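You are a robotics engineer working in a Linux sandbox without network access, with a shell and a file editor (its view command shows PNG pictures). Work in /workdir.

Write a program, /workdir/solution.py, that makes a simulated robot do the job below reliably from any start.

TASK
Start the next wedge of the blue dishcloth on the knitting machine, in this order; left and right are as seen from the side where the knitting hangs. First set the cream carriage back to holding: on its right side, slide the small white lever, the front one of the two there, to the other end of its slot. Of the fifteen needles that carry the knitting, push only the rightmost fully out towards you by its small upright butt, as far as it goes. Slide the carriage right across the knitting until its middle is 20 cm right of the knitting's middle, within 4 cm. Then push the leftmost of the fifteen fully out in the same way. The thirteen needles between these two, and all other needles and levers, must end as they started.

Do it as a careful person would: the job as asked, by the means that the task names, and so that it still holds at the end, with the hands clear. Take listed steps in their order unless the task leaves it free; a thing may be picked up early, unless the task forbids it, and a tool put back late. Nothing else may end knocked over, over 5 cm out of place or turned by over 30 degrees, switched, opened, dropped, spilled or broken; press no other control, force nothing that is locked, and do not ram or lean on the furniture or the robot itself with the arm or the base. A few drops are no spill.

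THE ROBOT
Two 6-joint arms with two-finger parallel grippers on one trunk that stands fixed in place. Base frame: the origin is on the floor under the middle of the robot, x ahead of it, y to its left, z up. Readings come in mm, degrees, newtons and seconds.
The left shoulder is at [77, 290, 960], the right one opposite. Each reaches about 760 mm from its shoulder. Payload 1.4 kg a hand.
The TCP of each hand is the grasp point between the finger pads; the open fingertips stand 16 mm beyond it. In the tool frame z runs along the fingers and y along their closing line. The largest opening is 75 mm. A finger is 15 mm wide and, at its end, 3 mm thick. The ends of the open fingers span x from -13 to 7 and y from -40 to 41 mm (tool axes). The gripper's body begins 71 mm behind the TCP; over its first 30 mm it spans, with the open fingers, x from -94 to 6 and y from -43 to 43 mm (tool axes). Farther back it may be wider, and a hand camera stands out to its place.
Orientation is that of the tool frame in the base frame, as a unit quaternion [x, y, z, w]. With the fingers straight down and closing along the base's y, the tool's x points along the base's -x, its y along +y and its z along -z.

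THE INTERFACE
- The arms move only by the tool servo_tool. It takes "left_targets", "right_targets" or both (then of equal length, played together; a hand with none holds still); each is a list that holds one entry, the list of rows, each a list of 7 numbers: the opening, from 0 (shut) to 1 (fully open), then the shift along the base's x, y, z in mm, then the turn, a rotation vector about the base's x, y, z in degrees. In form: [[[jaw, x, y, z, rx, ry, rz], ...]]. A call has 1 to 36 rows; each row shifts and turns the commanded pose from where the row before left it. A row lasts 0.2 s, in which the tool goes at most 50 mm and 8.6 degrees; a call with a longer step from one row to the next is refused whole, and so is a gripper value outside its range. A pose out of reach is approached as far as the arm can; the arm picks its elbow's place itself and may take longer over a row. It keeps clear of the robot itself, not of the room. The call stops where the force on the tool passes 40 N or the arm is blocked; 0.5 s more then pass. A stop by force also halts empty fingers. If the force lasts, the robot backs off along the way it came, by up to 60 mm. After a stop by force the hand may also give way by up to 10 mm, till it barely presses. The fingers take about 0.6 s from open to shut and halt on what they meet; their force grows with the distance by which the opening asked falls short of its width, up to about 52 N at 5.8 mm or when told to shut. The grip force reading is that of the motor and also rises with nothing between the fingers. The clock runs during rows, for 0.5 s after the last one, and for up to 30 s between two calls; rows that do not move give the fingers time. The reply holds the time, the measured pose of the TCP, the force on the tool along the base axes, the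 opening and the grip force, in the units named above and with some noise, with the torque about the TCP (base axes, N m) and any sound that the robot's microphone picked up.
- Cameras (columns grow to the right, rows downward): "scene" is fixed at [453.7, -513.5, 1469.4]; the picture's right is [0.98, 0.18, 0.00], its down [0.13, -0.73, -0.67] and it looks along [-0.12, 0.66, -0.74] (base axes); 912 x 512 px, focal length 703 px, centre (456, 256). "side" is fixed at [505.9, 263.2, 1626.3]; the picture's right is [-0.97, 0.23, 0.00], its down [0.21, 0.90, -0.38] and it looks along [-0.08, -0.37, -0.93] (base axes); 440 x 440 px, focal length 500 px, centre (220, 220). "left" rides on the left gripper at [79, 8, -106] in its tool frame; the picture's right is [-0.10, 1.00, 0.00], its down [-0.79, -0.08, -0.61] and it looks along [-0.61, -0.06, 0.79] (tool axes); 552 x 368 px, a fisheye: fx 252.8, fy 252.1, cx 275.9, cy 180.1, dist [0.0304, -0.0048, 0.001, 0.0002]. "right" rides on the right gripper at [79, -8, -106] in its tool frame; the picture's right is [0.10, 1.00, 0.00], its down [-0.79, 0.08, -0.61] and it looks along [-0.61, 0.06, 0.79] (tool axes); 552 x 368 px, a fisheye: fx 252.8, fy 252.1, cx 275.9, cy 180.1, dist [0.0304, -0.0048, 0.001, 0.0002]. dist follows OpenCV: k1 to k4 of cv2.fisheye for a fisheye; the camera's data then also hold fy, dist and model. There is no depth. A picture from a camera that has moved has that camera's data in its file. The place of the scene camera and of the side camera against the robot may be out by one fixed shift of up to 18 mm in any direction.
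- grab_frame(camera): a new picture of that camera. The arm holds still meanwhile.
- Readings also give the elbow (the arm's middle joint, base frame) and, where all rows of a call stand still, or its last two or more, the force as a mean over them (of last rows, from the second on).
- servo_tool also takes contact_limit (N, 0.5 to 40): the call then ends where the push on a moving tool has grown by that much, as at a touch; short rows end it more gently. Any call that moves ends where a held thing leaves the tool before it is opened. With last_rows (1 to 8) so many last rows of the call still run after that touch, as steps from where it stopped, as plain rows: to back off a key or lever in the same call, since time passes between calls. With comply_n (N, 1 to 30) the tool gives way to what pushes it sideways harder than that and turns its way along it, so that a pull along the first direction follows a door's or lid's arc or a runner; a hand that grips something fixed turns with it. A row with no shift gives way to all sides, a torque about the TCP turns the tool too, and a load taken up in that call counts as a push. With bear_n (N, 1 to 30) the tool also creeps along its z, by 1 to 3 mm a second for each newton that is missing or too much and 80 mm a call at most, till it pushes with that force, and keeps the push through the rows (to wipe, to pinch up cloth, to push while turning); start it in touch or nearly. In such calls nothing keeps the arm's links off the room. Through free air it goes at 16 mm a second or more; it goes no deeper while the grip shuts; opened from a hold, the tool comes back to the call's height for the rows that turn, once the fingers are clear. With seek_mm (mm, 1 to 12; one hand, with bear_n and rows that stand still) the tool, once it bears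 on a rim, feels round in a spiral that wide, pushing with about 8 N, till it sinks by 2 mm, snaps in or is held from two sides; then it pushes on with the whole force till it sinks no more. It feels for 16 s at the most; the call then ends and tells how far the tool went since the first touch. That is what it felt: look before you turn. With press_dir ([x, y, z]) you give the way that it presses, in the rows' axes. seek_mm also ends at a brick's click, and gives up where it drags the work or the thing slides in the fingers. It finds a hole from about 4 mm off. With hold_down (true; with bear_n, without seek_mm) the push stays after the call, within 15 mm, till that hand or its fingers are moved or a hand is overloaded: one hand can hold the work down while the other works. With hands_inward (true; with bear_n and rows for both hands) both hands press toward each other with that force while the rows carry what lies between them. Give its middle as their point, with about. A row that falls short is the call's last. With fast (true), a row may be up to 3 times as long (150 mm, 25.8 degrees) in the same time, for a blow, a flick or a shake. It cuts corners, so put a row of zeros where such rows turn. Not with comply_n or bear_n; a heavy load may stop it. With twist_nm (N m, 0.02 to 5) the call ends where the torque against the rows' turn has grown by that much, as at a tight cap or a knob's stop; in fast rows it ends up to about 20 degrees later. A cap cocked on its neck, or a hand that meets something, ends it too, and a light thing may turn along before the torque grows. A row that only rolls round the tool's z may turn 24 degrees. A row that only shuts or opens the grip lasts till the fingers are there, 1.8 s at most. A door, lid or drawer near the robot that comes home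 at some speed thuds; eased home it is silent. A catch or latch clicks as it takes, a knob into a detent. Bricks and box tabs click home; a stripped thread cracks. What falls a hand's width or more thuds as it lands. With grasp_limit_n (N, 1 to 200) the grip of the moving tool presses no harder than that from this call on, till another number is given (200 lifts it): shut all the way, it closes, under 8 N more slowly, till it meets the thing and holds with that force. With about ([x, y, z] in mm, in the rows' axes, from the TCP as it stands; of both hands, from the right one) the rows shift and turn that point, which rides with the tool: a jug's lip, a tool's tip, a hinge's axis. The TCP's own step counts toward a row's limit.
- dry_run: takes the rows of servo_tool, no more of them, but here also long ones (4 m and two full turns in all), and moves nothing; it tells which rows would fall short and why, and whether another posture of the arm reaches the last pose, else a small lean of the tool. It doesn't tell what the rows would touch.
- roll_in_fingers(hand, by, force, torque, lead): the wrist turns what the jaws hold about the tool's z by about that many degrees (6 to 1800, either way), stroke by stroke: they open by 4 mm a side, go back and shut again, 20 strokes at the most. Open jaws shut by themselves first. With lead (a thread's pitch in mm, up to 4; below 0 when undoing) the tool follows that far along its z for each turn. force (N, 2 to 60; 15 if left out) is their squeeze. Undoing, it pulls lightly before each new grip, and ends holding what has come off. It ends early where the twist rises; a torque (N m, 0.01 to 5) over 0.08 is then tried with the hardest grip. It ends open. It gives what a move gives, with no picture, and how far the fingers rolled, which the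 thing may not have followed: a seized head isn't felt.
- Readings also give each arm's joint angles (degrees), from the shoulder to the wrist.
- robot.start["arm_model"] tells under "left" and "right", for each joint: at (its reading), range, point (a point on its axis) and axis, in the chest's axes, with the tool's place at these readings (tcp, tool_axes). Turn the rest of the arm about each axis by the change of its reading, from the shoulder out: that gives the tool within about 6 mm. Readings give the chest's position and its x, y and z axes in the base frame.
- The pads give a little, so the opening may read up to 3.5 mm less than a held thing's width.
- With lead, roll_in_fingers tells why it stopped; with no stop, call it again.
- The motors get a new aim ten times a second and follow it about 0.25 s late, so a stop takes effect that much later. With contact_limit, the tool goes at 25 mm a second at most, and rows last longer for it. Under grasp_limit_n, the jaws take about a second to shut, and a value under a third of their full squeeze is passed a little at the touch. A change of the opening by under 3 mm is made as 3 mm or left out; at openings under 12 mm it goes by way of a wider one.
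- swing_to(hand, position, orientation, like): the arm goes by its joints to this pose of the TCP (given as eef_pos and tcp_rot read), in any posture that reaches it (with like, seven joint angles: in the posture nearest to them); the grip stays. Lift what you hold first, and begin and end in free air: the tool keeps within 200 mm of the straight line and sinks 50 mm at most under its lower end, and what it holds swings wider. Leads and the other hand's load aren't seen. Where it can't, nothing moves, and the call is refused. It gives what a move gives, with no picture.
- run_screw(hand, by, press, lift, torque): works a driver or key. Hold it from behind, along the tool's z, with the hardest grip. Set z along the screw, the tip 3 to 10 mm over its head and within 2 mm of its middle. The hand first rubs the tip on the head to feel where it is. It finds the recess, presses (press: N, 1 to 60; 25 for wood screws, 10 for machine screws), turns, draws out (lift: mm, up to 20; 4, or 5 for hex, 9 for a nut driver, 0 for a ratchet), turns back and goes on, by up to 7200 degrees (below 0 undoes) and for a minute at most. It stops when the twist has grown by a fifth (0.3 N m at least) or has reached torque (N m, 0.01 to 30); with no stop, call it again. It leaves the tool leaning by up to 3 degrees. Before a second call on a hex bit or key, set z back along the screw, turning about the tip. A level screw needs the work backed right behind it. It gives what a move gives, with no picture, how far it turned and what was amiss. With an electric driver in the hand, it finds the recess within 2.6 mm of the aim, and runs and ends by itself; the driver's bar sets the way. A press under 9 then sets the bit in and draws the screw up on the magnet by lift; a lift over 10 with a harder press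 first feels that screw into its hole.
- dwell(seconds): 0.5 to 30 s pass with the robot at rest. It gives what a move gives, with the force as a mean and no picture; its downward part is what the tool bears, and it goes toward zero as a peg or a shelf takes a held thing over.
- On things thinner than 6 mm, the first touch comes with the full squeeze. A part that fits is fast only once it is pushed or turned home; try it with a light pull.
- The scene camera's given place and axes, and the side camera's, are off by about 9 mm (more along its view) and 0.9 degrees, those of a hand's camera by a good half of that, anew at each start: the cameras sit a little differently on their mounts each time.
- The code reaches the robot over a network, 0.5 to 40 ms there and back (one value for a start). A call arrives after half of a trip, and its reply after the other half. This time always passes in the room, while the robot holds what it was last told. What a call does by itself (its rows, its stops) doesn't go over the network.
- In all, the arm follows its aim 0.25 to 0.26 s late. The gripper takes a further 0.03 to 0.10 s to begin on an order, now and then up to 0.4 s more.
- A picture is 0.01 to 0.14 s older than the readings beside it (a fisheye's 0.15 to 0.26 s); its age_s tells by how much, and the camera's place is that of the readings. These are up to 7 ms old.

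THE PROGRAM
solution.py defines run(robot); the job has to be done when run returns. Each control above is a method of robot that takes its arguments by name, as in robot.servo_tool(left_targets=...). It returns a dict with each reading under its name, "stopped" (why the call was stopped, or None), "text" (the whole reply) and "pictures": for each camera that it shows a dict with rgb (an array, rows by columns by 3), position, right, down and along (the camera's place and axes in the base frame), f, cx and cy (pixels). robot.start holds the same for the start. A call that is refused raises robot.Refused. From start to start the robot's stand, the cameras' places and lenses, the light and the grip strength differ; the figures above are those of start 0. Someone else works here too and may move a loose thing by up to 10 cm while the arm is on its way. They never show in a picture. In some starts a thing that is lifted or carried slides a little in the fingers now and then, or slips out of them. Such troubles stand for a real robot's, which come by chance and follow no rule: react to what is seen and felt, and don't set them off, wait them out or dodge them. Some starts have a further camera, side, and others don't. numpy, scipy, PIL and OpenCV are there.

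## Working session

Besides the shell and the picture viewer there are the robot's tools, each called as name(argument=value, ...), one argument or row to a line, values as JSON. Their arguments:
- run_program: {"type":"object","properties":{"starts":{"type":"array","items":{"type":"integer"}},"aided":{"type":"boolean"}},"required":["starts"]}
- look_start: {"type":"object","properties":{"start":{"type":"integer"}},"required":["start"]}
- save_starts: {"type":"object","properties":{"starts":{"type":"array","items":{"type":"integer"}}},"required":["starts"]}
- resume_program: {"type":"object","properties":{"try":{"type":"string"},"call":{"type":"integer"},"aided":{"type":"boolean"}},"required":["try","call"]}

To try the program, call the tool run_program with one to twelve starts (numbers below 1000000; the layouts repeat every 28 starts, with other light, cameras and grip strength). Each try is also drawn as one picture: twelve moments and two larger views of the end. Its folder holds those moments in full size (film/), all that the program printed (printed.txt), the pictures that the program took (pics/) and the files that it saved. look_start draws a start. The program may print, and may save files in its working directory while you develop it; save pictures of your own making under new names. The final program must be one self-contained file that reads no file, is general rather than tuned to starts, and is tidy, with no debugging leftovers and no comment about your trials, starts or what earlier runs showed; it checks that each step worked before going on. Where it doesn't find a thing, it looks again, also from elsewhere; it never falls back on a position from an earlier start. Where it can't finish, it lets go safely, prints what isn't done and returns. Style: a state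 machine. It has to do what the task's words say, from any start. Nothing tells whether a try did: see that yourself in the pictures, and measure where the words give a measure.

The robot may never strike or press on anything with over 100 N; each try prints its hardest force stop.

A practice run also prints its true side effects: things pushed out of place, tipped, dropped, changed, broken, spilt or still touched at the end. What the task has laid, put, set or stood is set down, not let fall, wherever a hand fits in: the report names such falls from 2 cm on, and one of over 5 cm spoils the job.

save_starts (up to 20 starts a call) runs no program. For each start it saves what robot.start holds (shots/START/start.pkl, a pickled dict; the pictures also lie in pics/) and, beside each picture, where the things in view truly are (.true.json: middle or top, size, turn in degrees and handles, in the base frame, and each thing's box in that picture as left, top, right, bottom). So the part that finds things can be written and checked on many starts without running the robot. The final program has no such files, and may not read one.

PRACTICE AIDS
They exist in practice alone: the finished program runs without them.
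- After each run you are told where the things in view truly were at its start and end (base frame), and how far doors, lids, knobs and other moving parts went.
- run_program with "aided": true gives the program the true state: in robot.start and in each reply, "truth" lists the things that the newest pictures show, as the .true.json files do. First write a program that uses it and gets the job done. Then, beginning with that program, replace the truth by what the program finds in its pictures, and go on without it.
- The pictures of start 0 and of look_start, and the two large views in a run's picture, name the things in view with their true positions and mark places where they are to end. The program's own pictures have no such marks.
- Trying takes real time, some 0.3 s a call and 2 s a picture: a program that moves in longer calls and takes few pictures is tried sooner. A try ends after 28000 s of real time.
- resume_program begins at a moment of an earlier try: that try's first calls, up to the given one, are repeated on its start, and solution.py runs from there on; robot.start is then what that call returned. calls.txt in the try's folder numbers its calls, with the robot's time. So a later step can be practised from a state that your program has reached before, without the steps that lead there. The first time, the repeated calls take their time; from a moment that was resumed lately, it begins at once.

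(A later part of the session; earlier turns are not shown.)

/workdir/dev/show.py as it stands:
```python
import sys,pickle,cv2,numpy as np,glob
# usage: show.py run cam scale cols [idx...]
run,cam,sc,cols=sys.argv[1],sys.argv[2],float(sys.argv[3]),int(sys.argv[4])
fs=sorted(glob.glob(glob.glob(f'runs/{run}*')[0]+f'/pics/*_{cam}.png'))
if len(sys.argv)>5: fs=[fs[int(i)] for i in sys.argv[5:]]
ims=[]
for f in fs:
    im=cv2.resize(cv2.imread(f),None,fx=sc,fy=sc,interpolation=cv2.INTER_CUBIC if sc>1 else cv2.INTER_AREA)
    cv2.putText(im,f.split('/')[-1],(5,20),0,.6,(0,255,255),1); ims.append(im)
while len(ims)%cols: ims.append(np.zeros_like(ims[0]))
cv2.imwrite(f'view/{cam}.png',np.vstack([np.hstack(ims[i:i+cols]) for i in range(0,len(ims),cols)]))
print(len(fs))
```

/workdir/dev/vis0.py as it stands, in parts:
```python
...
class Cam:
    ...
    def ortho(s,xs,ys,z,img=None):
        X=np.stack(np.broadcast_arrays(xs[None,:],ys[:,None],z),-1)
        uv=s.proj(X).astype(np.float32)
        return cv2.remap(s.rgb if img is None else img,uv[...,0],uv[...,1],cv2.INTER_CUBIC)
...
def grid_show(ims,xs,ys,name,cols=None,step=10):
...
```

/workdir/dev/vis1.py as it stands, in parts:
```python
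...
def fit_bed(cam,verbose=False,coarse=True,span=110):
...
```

```bash
cd /workdir; python3 -c "import matplotlib; print(matplotlib.__version__)"; cat > dev/an7.py <<'E'
import pickle,numpy as np
np.set_printoptions(precision=2,suppress=True,linewidth=220)
for s in(0,1):
    rec=pickle.load(open(f'runs/005_start{s}/rec.pkl','rb'))
    for j in range(6):
        r=[e for e in rec if e[0]==j]
        if s==0:print('cmd ',np.array([e[1][j] for e in r]))
        print('J',j+1,np.array([e[2][j] for e in r]))
E
python3 dev/an7.py; python3 dev/show.py 005_start0 right 1.7 2 3 4 -5 -4 -3 -1
```

```text
cmd  [ 0.1  0.2  0.3  0.4  0.5  0.6  0.7  0.6  0.5  0.4  0.3  0.2  0.1  0.  -0.1 -0.2 -0.3 -0.4 -0.5 -0.6 -0.7 -0.6 -0.5 -0.4 -0.3 -0.2 -0.1  0. ]
J 1 [ 0.37  0.43  0.42  0.52  0.46  0.58  0.59  0.58  0.56  0.55  0.43  0.35  0.34  0.23  0.13  0.13 -0.02 -0.18 -0.27 -0.38 -0.55 -0.55 -0.52 -0.4  -0.23 -0.26 -0.2  -0.18]
cmd  [ 0.25  0.5   0.75  1.    1.25  1.5   1.75  1.5   1.25  1.    0.75  0.5   0.25  0.   -0.25 -0.5  -0.75 -1.   -1.25 -1.5  -1.75 -1.5  -1.25 -1.   -0.75 -0.5  -0.25  0.  ]
J 2 [-0.33 -0.21 -0.29  0.08  0.36  0.47  1.12  1.16  1.2   1.18  1.15  1.04  0.98  1.03  0.78  0.74  0.41 -0.07 -0.07 -0.6  -0.56 -0.59 -0.69 -0.51 -0.59 -0.58 -0.62 -0.59]
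cmd  [ 0.25  0.5   0.75  1.    1.25  1.5   1.75  1.5   1.25  1.    0.75  0.5   0.25  0.   -0.25 -0.5  -0.75 -1.   -1.25 -1.5  -1.75 -1.5  -1.25 -1.   -0.75 -0.5  -0.25  0.  ]
J 3 [ 0.13  0.41  0.74  0.82  0.84  1.18  1.56  1.64  0.54  0.89  0.59  0.68  0.17  0.4   0.01 -0.02 -1.2  -1.11 -1.67 -1.75 -2.05 -1.48 -1.34 -1.01 -0.65 -0.46  0.29  0.08]
cmd  [ 0.2  0.4  0.6  0.8  1.   1.2  1.4  1.2  1.   0.8  0.6  0.4  0.2  0.  -0.2 -0.4 -0.6 -0.8 -1.  -1.2 -1.4 -1.2 -1.  -0.8 -0.6 -0.4 -0.2  0. ]
J 4 [ 0.16  0.37  0.42  0.73  0.78  1.12  1.13  1.33  1.33  0.95  0.91  0.93  0.9  -0.06 -0.12 -0.1  -0.29 -0.3  -0.62 -0.68 -0.86 -0.69 -0.89 -0.96 -0.16 -0.33 -0.16 -0.24]
cmd  [ 0.2  0.4  0.6  0.8  1.   1.2  1.4  1.2  1.   0.8  0.6  0.4  0.2  0.  -0.2 -0.4 -0.6 -0.8 -1.  -1.2 -1.4 -1.2 -1.  -0.8 -0.6 -0.4 -0.2  0. ]
J 5 [ 0.23  0.23  0.39  0.35  0.81  0.81  0.96  0.98  0.99  0.94  0.96  0.48  0.44  0.29  0.3  -0.05 -0.15 -0.1  -0.39 -0.52 -1.33 -1.21 -1.23 -1.03 -1.   -0.74 -0.39 -0.45]
cmd  [ 0.2  0.4  0.6  0.8  1.   1.2  1.4  1.2  1.   0.8  0.6  0.4  0.2  0.  -0.2 -0.4 -0.6 -0.8 -1.  -1.2 -1.4 -1.2 -1.  -0.8 -0.6 -0.4 -0.2  0. ]
J 6 [ 0.    0.    0.36  0.4   0.46  0.7   1.3   1.27  1.3   0.83  0.82  0.56  0.54  0.29  0.29  0.16 -0.35 -0.45 -0.54 -0.84 -1.   -0.99 -0.94 -0.97 -1.01 -0.52 -0.52 -0.04]
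J 1 [ 0.25  0.33  0.35  0.46  0.47  0.51  0.58  0.53  0.47  0.45  0.41  0.28  0.27  0.23  0.22  0.04  0.03 -0.02 -0.2  -0.29 -0.49 -0.48 -0.43 -0.37 -0.28 -0.15 -0.15 -0.15]
J 2 [-0.44 -0.29 -0.01  0.47  0.6   0.77  0.98  1.1   1.03  0.98  0.97  1.03  0.93  0.97  0.87  0.62  0.26  0.11 -0.41 -0.44 -0.8  -0.77 -0.74 -0.77 -0.65 -0.72 -0.69 -0.6 ]
J 3 [ 0.1   0.32  0.61  0.89  1.13  1.2   1.28  1.31  1.3   1.47  1.07  1.14  0.72  0.36 -0.07 -0.11 -0.75 -0.66 -0.93 -1.14 -1.79 -1.69 -1.01 -1.07 -0.31 -0.41 -0.5  -0.39]
J 4 [ 0.12  0.59  0.27  0.33  0.38  1.15  1.22  1.17  1.22  1.23  0.65  0.59  0.59  0.14  0.12  0.15 -0.55 -0.55 -1.43 -1.28 -1.3  -1.28 -1.3  -0.58 -0.54 -0.54 -0.46 -0.45]
J 5 [ 0.2   0.28  0.14  0.42  0.61  0.58  1.17  1.12  1.13  1.13  0.96  0.94  0.51  0.42  0.49  0.06  0.08 -0.15 -0.44 -0.44 -0.78 -0.8  -0.68 -0.81 -0.86 -0.69 -0.56 -0.35]
J 6 [ 0.02  0.13  0.5   0.43  0.67  0.7   1.11  1.2   1.17  1.17  0.68  0.72  0.72  0.3   0.3  -0.03 -0.03 -0.31 -0.73 -0.66 -1.05 -1.14 -1.14 -1.14 -0.75 -0.73 -0.55 -0.34]
6Traceback (most recent call last):
  File "<string>", line 1, in <module>
    import matplotlib; print(matplotlib.__version__)
    ^^^^^^^^^^^^^^^^^
ModuleNotFoundError: No module named 'matplotlib'
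```

View /workdir/view/right.png

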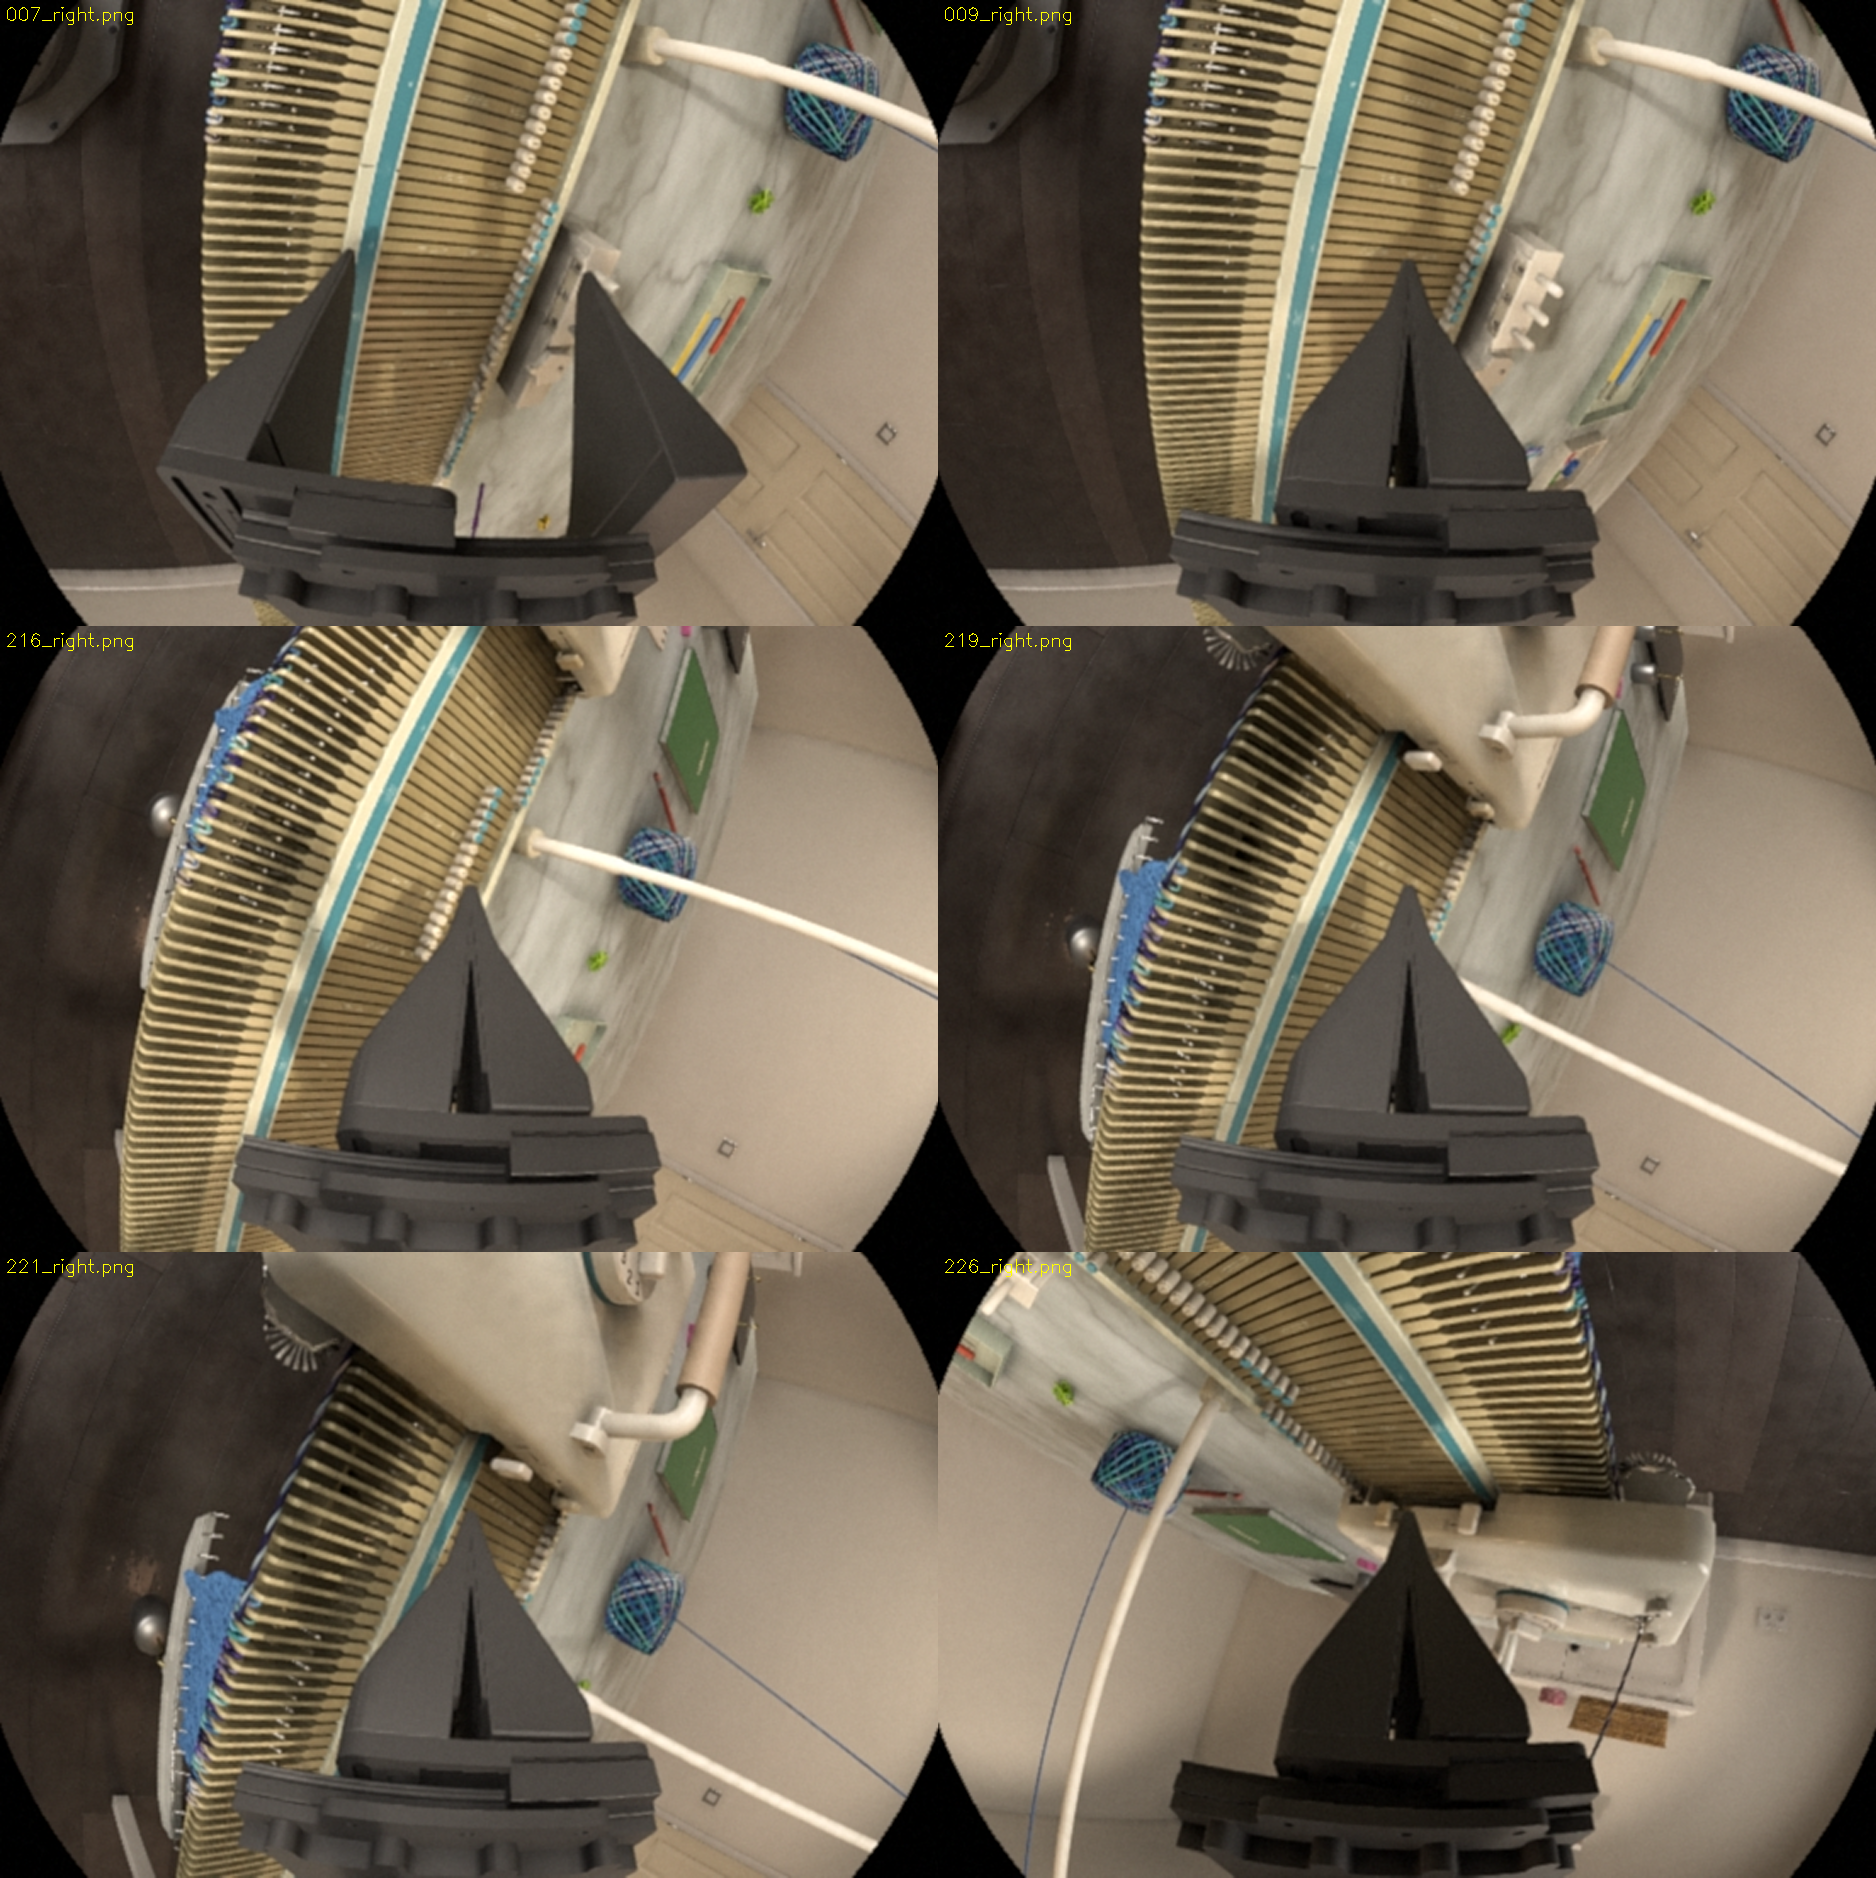

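```bash
cd /workdir; cat > dev/an8.py <<'E'
exec(open('dev/base.py').read());exec(open('dev/vis0.py').read());exec(open('dev/vis1.py').read())
np.set_printoptions(precision=2)
for s,O in((0,np.array([620,-46.75,795])),(1,np.array([570,3.25,795]))):
    L=pickle.load(open(f'runs/005_start{s}/log.pkl','rb'));C=[];off=np.zeros(3);dR=np.eye(3)
    for e in L:
        if e[0]=='rows':last=e[4];continue
        if e[1]!='right':continue
        pic=e[3]['pictures']['right'];c=Cam(pic);c.p=c.p-O
        p=np.array(last['right_eef_pos'])-O;R=Rot.from_quat(last['right_tcp_rot']).as_matrix()
        tip=p+R@[5.5,0,13];tc=c.R@(tip-c.p)
        c0=Cam(pic,c.R@dR.T,c.p+off)
        c2=fit_bed(c0);dR=c2.R.T@c.R;off=c2.p-c.p
        t2=c2.p+c2.R.T@tc
        print(e[2],'cam',off,'rot',Rot.from_matrix(dR).as_rotvec(degrees=True),'tip',t2-tip,'tipcam',tc,(c.p-p)@R);C.append(c2)
    xs=np.arange(-130,70,.5);ys=np.arange(220,-60,-.5)
    grid_show([C[i].ortho(xs,ys,0.) for i in(0,3,-5,-4,-3,-2,-1)],xs,ys,f'view/a{s}.png',4)
    pickle.dump([(c.R,c.p) for c in C],open(f'dev/c005_{s}.pkl','wb'))
cv2.imwrite('view/a.png',np.vstack([cv2.imread(f'view/a{s}.png') for s in(0,1)]))
E
python3 dev/an8.py
```

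```text
far cam [ 3.68  5.63 -5.1 ] rot [-0.89  0.97  0.21] tip [ 2.01  4.2  -5.53] tipcam [  1.39 -14.19 140.08] [  79.52   -8.74 -106.46]
open cam [ 4.63  7.17 -6.08] rot [-1.21  1.23  0.11] tip [ 2.39  5.01 -6.57] tipcam [  1.17 -14.44 140.24] [  79.49   -8.56 -106.7 ]
open cam [ 4.68  6.71 -5.72] rot [-1.17  1.34  0.08] tip [ 2.23  4.61 -6.38] tipcam [  1.38 -14.1  139.99] [  79.77   -8.48 -106.21]
shut cam [ 4.49  6.73 -5.73] rot [-1.15  1.34  0.09] tip [ 2.05  4.68 -6.4 ] tipcam [  1.22 -14.16 139.8 ] [  79.43   -8.41 -106.21]
shut cam [ 3.91  6.79 -6.06] rot [-1.06  1.1   0.17] tip [ 2.    5.02 -6.51] tipcam [  1.34 -14.59 140.26] [  79.52   -8.8  -106.72]
j0 cam [ 5.46  4.91 -6.2 ] rot [-1.08  1.28 -0.02] tip [ 3.02  2.85 -6.88] tipcam [  1.43 -14.46 139.78] [  79.23   -8.79 -106.31]
j0 cam [ 4.13  6.63 -5.94] rot [-0.99  1.16  0.19] tip [ 2.12  5.01 -6.52] tipcam [  1.39 -14.31 139.96] [  79.52   -8.69 -106.33]
j1 cam [ 5.29  4.12 -6.3 ] rot [-1.03  1.15 -0.11] tip [ 2.98  2.01 -6.75] tipcam [  1.32 -14.3  140.  ] [  79.48   -8.79 -106.4 ]
j1 cam [ 5.29  4.14 -7.22] rot [-1.06  1.25 -0.07] tip [ 2.87  2.04 -7.84] tipcam [  0.94 -14.55 140.13] [  79.38   -8.19 -106.68]
j2 cam [ 5.34  4.19 -6.22] rot [-1.02  1.21 -0.07] tip [ 2.95  2.14 -6.76] tipcam [  1.47 -14.4  140.06] [  79.39   -8.68 -106.54]
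j2 cam [ 4.69  4.3  -7.47] rot [-1.07  1.2  -0.01] tip [ 2.44  2.28 -8.08] tipcam [  1.18 -14.53 140.14] [  79.44   -8.6  -106.63]
j3 cam [ 5.21  4.41 -6.4 ] rot [-1.03  1.28 -0.02] tip [ 2.73  2.4  -7.  ] tipcam [  1.14 -14.26 140.18] [  79.66   -8.58 -106.51]
j3 cam [ 5.26  4.42 -6.23] rot [-0.98  1.16 -0.04] tip [ 3.05  2.52 -6.84] tipcam [  1.45 -14.54 140.13] [  79.26   -8.6  -106.73]
j4 cam [ 5.1   4.97 -5.9 ] rot [-0.91  1.22  0.04] tip [ 2.85  3.32 -6.59] tipcam [  1.49 -14.53 140.  ] [  79.2    -8.65 -106.61]
j4 cam [ 5.74  4.48 -6.32] rot [-1.07  1.2  -0.1 ] tip [ 3.35  2.28 -6.91] tipcam [  1.32 -14.57 140.04] [  79.44   -8.64 -106.51]
j5 cam [ 4.57  5.33 -6.65] rot [-1.02  1.2   0.16] tip [ 2.42  3.59 -7.22] tipcam [  1.47 -14.27 140.26] [  79.52   -8.61 -106.69]
j5 cam [ 4.89  5.18 -6.28] rot [-1.03  1.24 -0.02] tip [ 2.53  3.2  -6.94] tipcam [  1.22 -14.29 140.16] [  79.73   -8.55 -106.44]
lever cam [ 7.02  6.29 -5.55] rot [-1.03  1.17 -0.29] tip [ 5.23  4.1  -7.91] tipcam [  1.03 -14.26 140.37] [  79.85   -8.25 -106.64]
lever cam [ 7.16  6.39 -5.56] rot [-1.26  1.11 -0.21] tip [ 5.48  4.03 -7.93] tipcam [  1.08 -14.38 140.38] [  79.75   -8.47 -106.71]
lever cam [  4.49   7.32 -10.42] rot [-1.52 -0.58 -0.5 ] tip [ 5.47  4.04 -9.6 ] tipcam [  1.15 -14.49 140.19] [  79.68   -8.54 -106.53]
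lever cam [ 4.6   5.83 -4.43] rot [-1.27  1.04 -0.27] tip [ 3.97  4.2  -7.74] tipcam [  0.76 -13.96 140.64] [  80.27   -7.98 -106.67]
lever cam [ 1.1   7.94 -3.58] rot [-1.34  0.41 -0.47] tip [ 1.65  6.17 -6.67] tipcam [ -0.12 -14.3  140.43] [  79.77   -6.9  -106.84]
far cam [-8.02 -7.61  9.62] rot [-1.52 -1.43  2.68] tip [-3.02 -6.99 12.78] tipcam [  0.34 -14.87 139.09] [  78.43   -7.66 -106.12]
open cam [-6.73 -6.2   8.14] rot [-2.15 -1.32  2.41] tip [-2.16 -6.98 11.8 ] tipcam [  0.84 -14.82 139.19] [  78.47   -8.03 -106.19]
open cam [-6.03 -6.97  8.96] rot [-2.05 -1.02  2.41] tip [-2.01 -7.57 12.13] tipcam [  0.7  -14.78 139.25] [  78.81   -7.96 -106.05]
shut cam [-7.25 -7.12  8.22] rot [-2.05 -1.48  2.46] tip [-2.33 -7.64 12.  ] tipcam [  0.74 -14.78 139.05] [  78.48   -7.93 -106.02]
shut cam [-6.46 -6.88  8.74] rot [-1.98 -1.15  2.3 ] tip [-2.28 -7.5  12.03] tipcam [  0.63 -14.44 138.96] [  78.71   -7.97 -105.72]
j0 cam [-4.3  -9.67  8.29] rot [-2.07 -1.08  2.26] tip [ -0.31 -10.51  11.53] tipcam [  0.73 -14.83 139.06] [  78.39   -8.07 -106.08]
j0 cam [ -6.83 -12.73   8.63] rot [-2.   -1.11  2.63] tip [ -2.43 -12.98  11.88] tipcam [  0.93 -14.73 139.26] [  78.64   -7.98 -106.16]
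j1 cam [-4.25 -9.77 10.11] rot [-1.77 -1.42  2.34] tip [  0.53 -10.08  13.53] tipcam [  0.99 -14.71 139.13] [  78.56   -8.01 -106.05]
j1 cam [-5.02 -9.03  7.79] rot [-2.05 -1.06  2.34] tip [-1.01 -9.74 10.99] tipcam [  0.85 -14.88 138.92] [  78.35   -7.87 -105.96]
j2 cam [-4.51 -8.51  9.22] rot [-1.89 -0.98  2.43] tip [-0.51 -8.95 12.16] tipcam [  0.75 -14.91 138.99] [  78.35   -8.15 -106.03]
j2 cam [-6.17 -8.24  7.77] rot [-2.19 -1.05  2.43] tip [-2.14 -8.96 11.1 ] tipcam [  0.74 -14.48 139.41] [  78.94   -7.86 -106.13]
j3 cam [-5.16 -8.47  8.02] rot [-1.99 -1.12  2.42] tip [-0.89 -9.12 11.23] tipcam [  0.59 -14.87 139.33] [  78.49   -7.89 -106.35]
j3 cam [-5.39 -9.05  8.43] rot [-2.02 -1.21  2.36] tip [-1.14 -9.56 11.8 ] tipcam [  0.91 -14.85 139.25] [  78.48   -7.99 -106.26]
j4 cam [-5.46 -8.8   8.3 ] rot [-1.92 -1.03  2.39] tip [-1.37 -9.17 11.44] tipcam [  0.65 -14.73 139.07] [  78.61   -7.8  -105.97]
j4 cam [-4.76 -9.27  8.4 ] rot [-1.98 -1.12  2.31] tip [-0.67 -9.97 11.55] tipcam [  0.45 -14.75 139.35] [  78.56   -7.75 -106.33]
j5 cam [-4.99 -9.76  8.24] rot [-2.05 -1.03  2.64] tip [ -0.71 -10.22  11.38] tipcam [  0.7  -14.9  139.26] [  78.48   -7.98 -106.27]
j5 cam [-4.91 -9.09  8.4 ] rot [-1.91 -1.09  2.33] tip [-0.84 -9.53 11.52] tipcam [  0.87 -14.78 139.62] [  78.87   -8.07 -106.43]
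lever cam [-8.57 -8.32  6.18] rot [-1.7  -2.56  1.31] tip [-4.96 -8.37 10.78] tipcam [  0.82 -14.98 139.54] [  78.62   -7.91 -106.52]
lever cam [-7.84 -8.5   5.38] rot [-1.93 -2.43  1.39] tip [-4.59 -8.62  9.66] tipcam [  0.61 -15.16 139.71] [  78.69   -8.   -106.71]
lever cam [-10.25  -7.6   -0.12] rot [-2.26 -4.09  1.2 ] tip [-4.54 -8.55  7.39] tipcam [  0.93 -15.01 139.76] [  78.64   -8.08 -106.77]
lever cam [ -9.46 -11.59   2.35] rot [-0.89 -2.04  1.72] tip [-9.41 -8.56  5.96] tipcam [  1.43 -14.63 139.85] [  78.97   -8.9  -106.57]
lever cam [ -7.96 -12.44   2.46] rot [-1.22 -1.41  2.66] tip [-12.08 -10.     1.86] tipcam [  1.32 -13.65 140.78] [  80.57   -8.83 -106.56]
```

View /workdir/view/a.png

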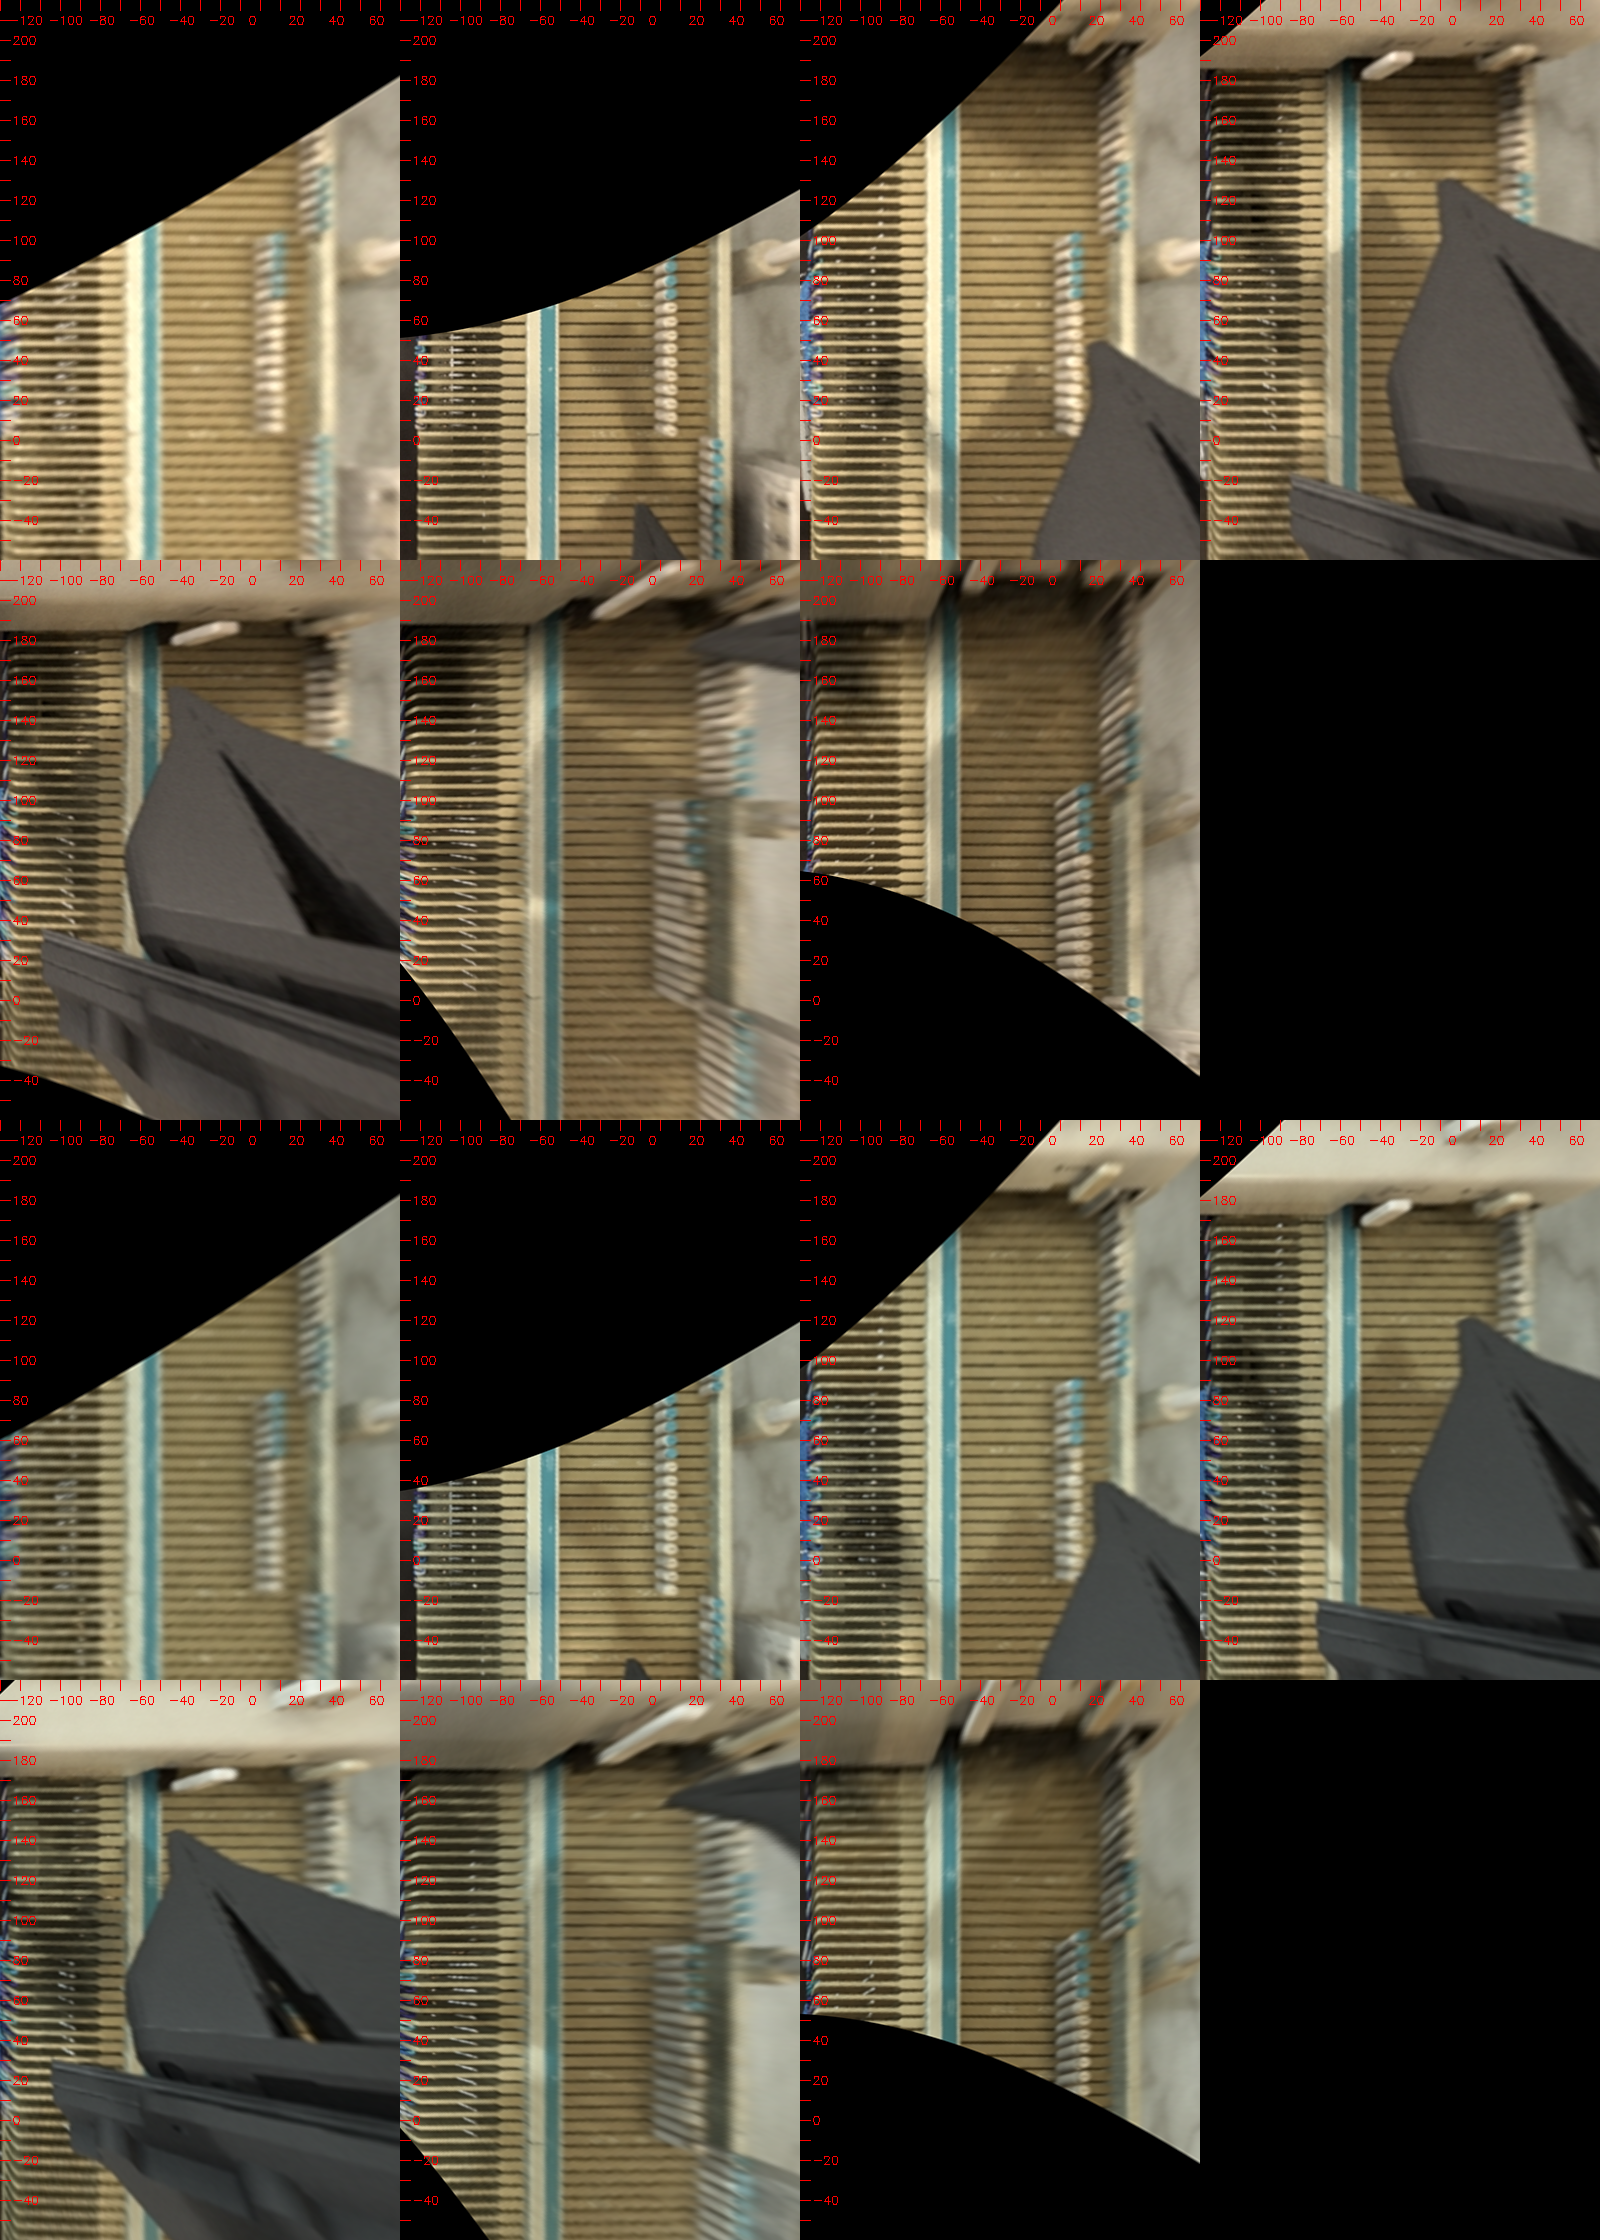

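```bash
cd /workdir; ls; ls dev runs view; cat dev/base.py dev/kin.py dev/arm0.py
```

```text
dev
pics
runs
shots
solution.py
start0
view
dev:
an1.py
an2.py
an3.py
an4.py
an5.py
an6.py
an7.py
an8.py
arm0.py
base.py
c004.pkl
c005_0.pkl
c005_1.pkl
clear.py
e1.py
e2.py
e3.py
kin.py
mont.py
reach.py
reach2.py
show.py
table.py
vis0.py
vis1.py

runs:
003_start0
004_start0
005_start0
005_start1

view:
a.png
a0.png
a1.png
left.png
right.png
scene.png
scenes0.png
scenes1.png
scenes2.png
t0.png
t2.png
t4.png
import numpy as np, cv2, pickle, json, time
from scipy.spatial.transform import Rotation as Rot
np.set_printoptions(precision=1, suppress=True, linewidth=200)
DOWN=np.array([[-1.,0,0],[0,1,0],[0,0,-1]])
def rv(x,y,z): return Rot.from_rotvec([x,y,z],degrees=True).as_matrix()
class X:
    def __init__(s,robot):
        s.r=robot; s.last=robot.start; s.jaw={h:robot.start[h+'_width']/75 for h in('left','right')}; s.log=[]
        s.jaw={h:(1.0 if v>.9 else 0.0 if v<.05 else v) for h,v in s.jaw.items()}
    def pose(s,h): return np.array(s.last[h+'_eef_pos']),Rot.from_quat(s.last[h+'_tcp_rot']).as_matrix()
    def rows(s,h,rows,**kw):
        s.last=s.r.servo_tool(**{h+'_targets':[[list(map(float,r)) for r in rows]]},**kw)
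        s.log.append(('rows',h,rows,kw,{k:v for k,v in s.last.items() if k!='pictures'}))
        return s.last
    def rel(s,h,d,w=(0,0,0),step=25,rest=1,jaw=None,**kw):
        if jaw is not None: s.jaw[h]=jaw
        d=np.array(d,float);w=np.array(w,float)
        n=int(max(1,np.ceil(np.linalg.norm(d)/step),np.ceil(np.linalg.norm(w)/7)))
        return s.rows(h,[[s.jaw[h],*(d/n),*(w/n)]]*n+[[s.jaw[h],0,0,0,0,0,0]]*rest,**kw)
    def go(s,h,p,R=None,**kw):
        p0,R0=s.pose(h)
        w=np.zeros(3) if R is None else Rot.from_matrix(R@R0.T).as_rotvec(degrees=True)
        o=s.rel(h,np.array(p)-p0,w,**kw)
        print('go',h,np.array(p),'->',s.pose(h)[0],'rot err',Rot.from_matrix(s.pose(h)[1]@(R if R is not None else R0).T).as_rotvec(degrees=True),'F',o[h+'_wrist_force'],'q',o[h+'_joint angles'],o['stopped'])
        return o
    def pic(s,c,tag=''):
        o=s.r.grab_frame(camera=c)
        s.log.append(('pic',c,tag,o))
        return o['pictures'][c]
    def save(s): pickle.dump(s.log,open('log.pkl','wb'))
class Kin:
    def __init__(s,start,h):
        m=start['arm_model'][h]; keep=[i for i,(a,b) in enumerate(m['range']) if b>a]
        s.keep=keep
        C=np.array(start['chest axes']).T; c=np.array(start['chest position'])
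        s.at=np.array(m['at'])[keep]; s.rng=np.array(m['range'])[keep]
        s.pt=np.array(m['point'])[keep]@C.T+c; ax=np.array(m['axis'])[keep]@C.T; s.ax=ax/np.linalg.norm(ax,axis=1)[:,None]
        s.tcp=C@np.array(m['tcp'])+c; s.R=Rot.from_matrix(C@np.array(m['tool_axes']).T).as_matrix()
    def fk(s,q):
        R=np.eye(3);t=np.zeros(3);P=[];A=[]
        for i in range(6):
            P.append(R@s.pt[i]+t);A.append(R@s.ax[i])
            Ri=cv2.Rodrigues(s.ax[i]*np.radians(q[i]-s.at[i]))[0]
            t=R@(s.pt[i]-Ri@s.pt[i])+t;R=R@Ri
        return R@s.tcp+t,R@s.R,np.array(P),np.array(A)
    def jac(s,q):
        p,R,P,A=s.fk(q)
        return np.vstack([np.cross(A,p-P).T,A.T])
    def ik(s,p,R,q0=None,it=60):
        q=np.array(s.at if q0 is None else q0,float)
        for _ in range(it):
            pp,RR,P,A=s.fk(q)
            e=np.r_[p-pp,200*cv2.Rodrigues(R@RR.T)[0].ravel()]
            if np.linalg.norm(e)<.05:break
            J=np.vstack([np.cross(A,pp-P).T,200*A.T])
            dq=np.degrees(np.linalg.solve(J.T@J+25*np.eye(6),J.T@e))
            q=np.clip(q+dq*min(1,15/np.abs(dq).max()),s.rng[:,0],s.rng[:,1])
        return q,np.linalg.norm(e)
    def margin(s,q): return np.minimum(q-s.rng[:,0],s.rng[:,1]-q)
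def ori(a,b,r): return rv(b,0,0)@rv(0,-a,0)@rv(0,0,r)@DOWN
TIP=np.array([5.5,0,13.])
class A:
    def __init__(s,x,h):
        s.x=x;s.h=h;s.K=Kin(x.r.start,h);s.p,s.R=x.pose(h);s.qc=s.q()
    def q(s):
        return s.K.ik(*s.x.pose(s.h),np.array(s.x.last[s.h+'_joint angles'])[s.K.keep])[0]
    def to(s,p,R,jaw=None,**kw):
        o=s.x.rel(s.h,p-s.p,Rot.from_matrix(R@s.R.T).as_rotvec(degrees=True),jaw=jaw,**kw)
        s.p,s.R=np.array(p,float),R;s.qc=s.K.ik(p,R,s.q())[0]
        if o['stopped']:print('STOP',o['stopped'])
        return o
    def tip(s,t,R,**kw): return s.to(np.array(t)-R@TIP,R,**kw)
    def toq(s,q,**kw):
        o=s.to(*s.K.fk(q)[:2],**kw);s.qc=np.array(q);return o
def origin(robot):
    c=[t for t in robot.start['truth'] if t['name']=='carriage'][0]['centre']
    return np.array(c)-[544,226,813]+[620,-46.75,795]
```

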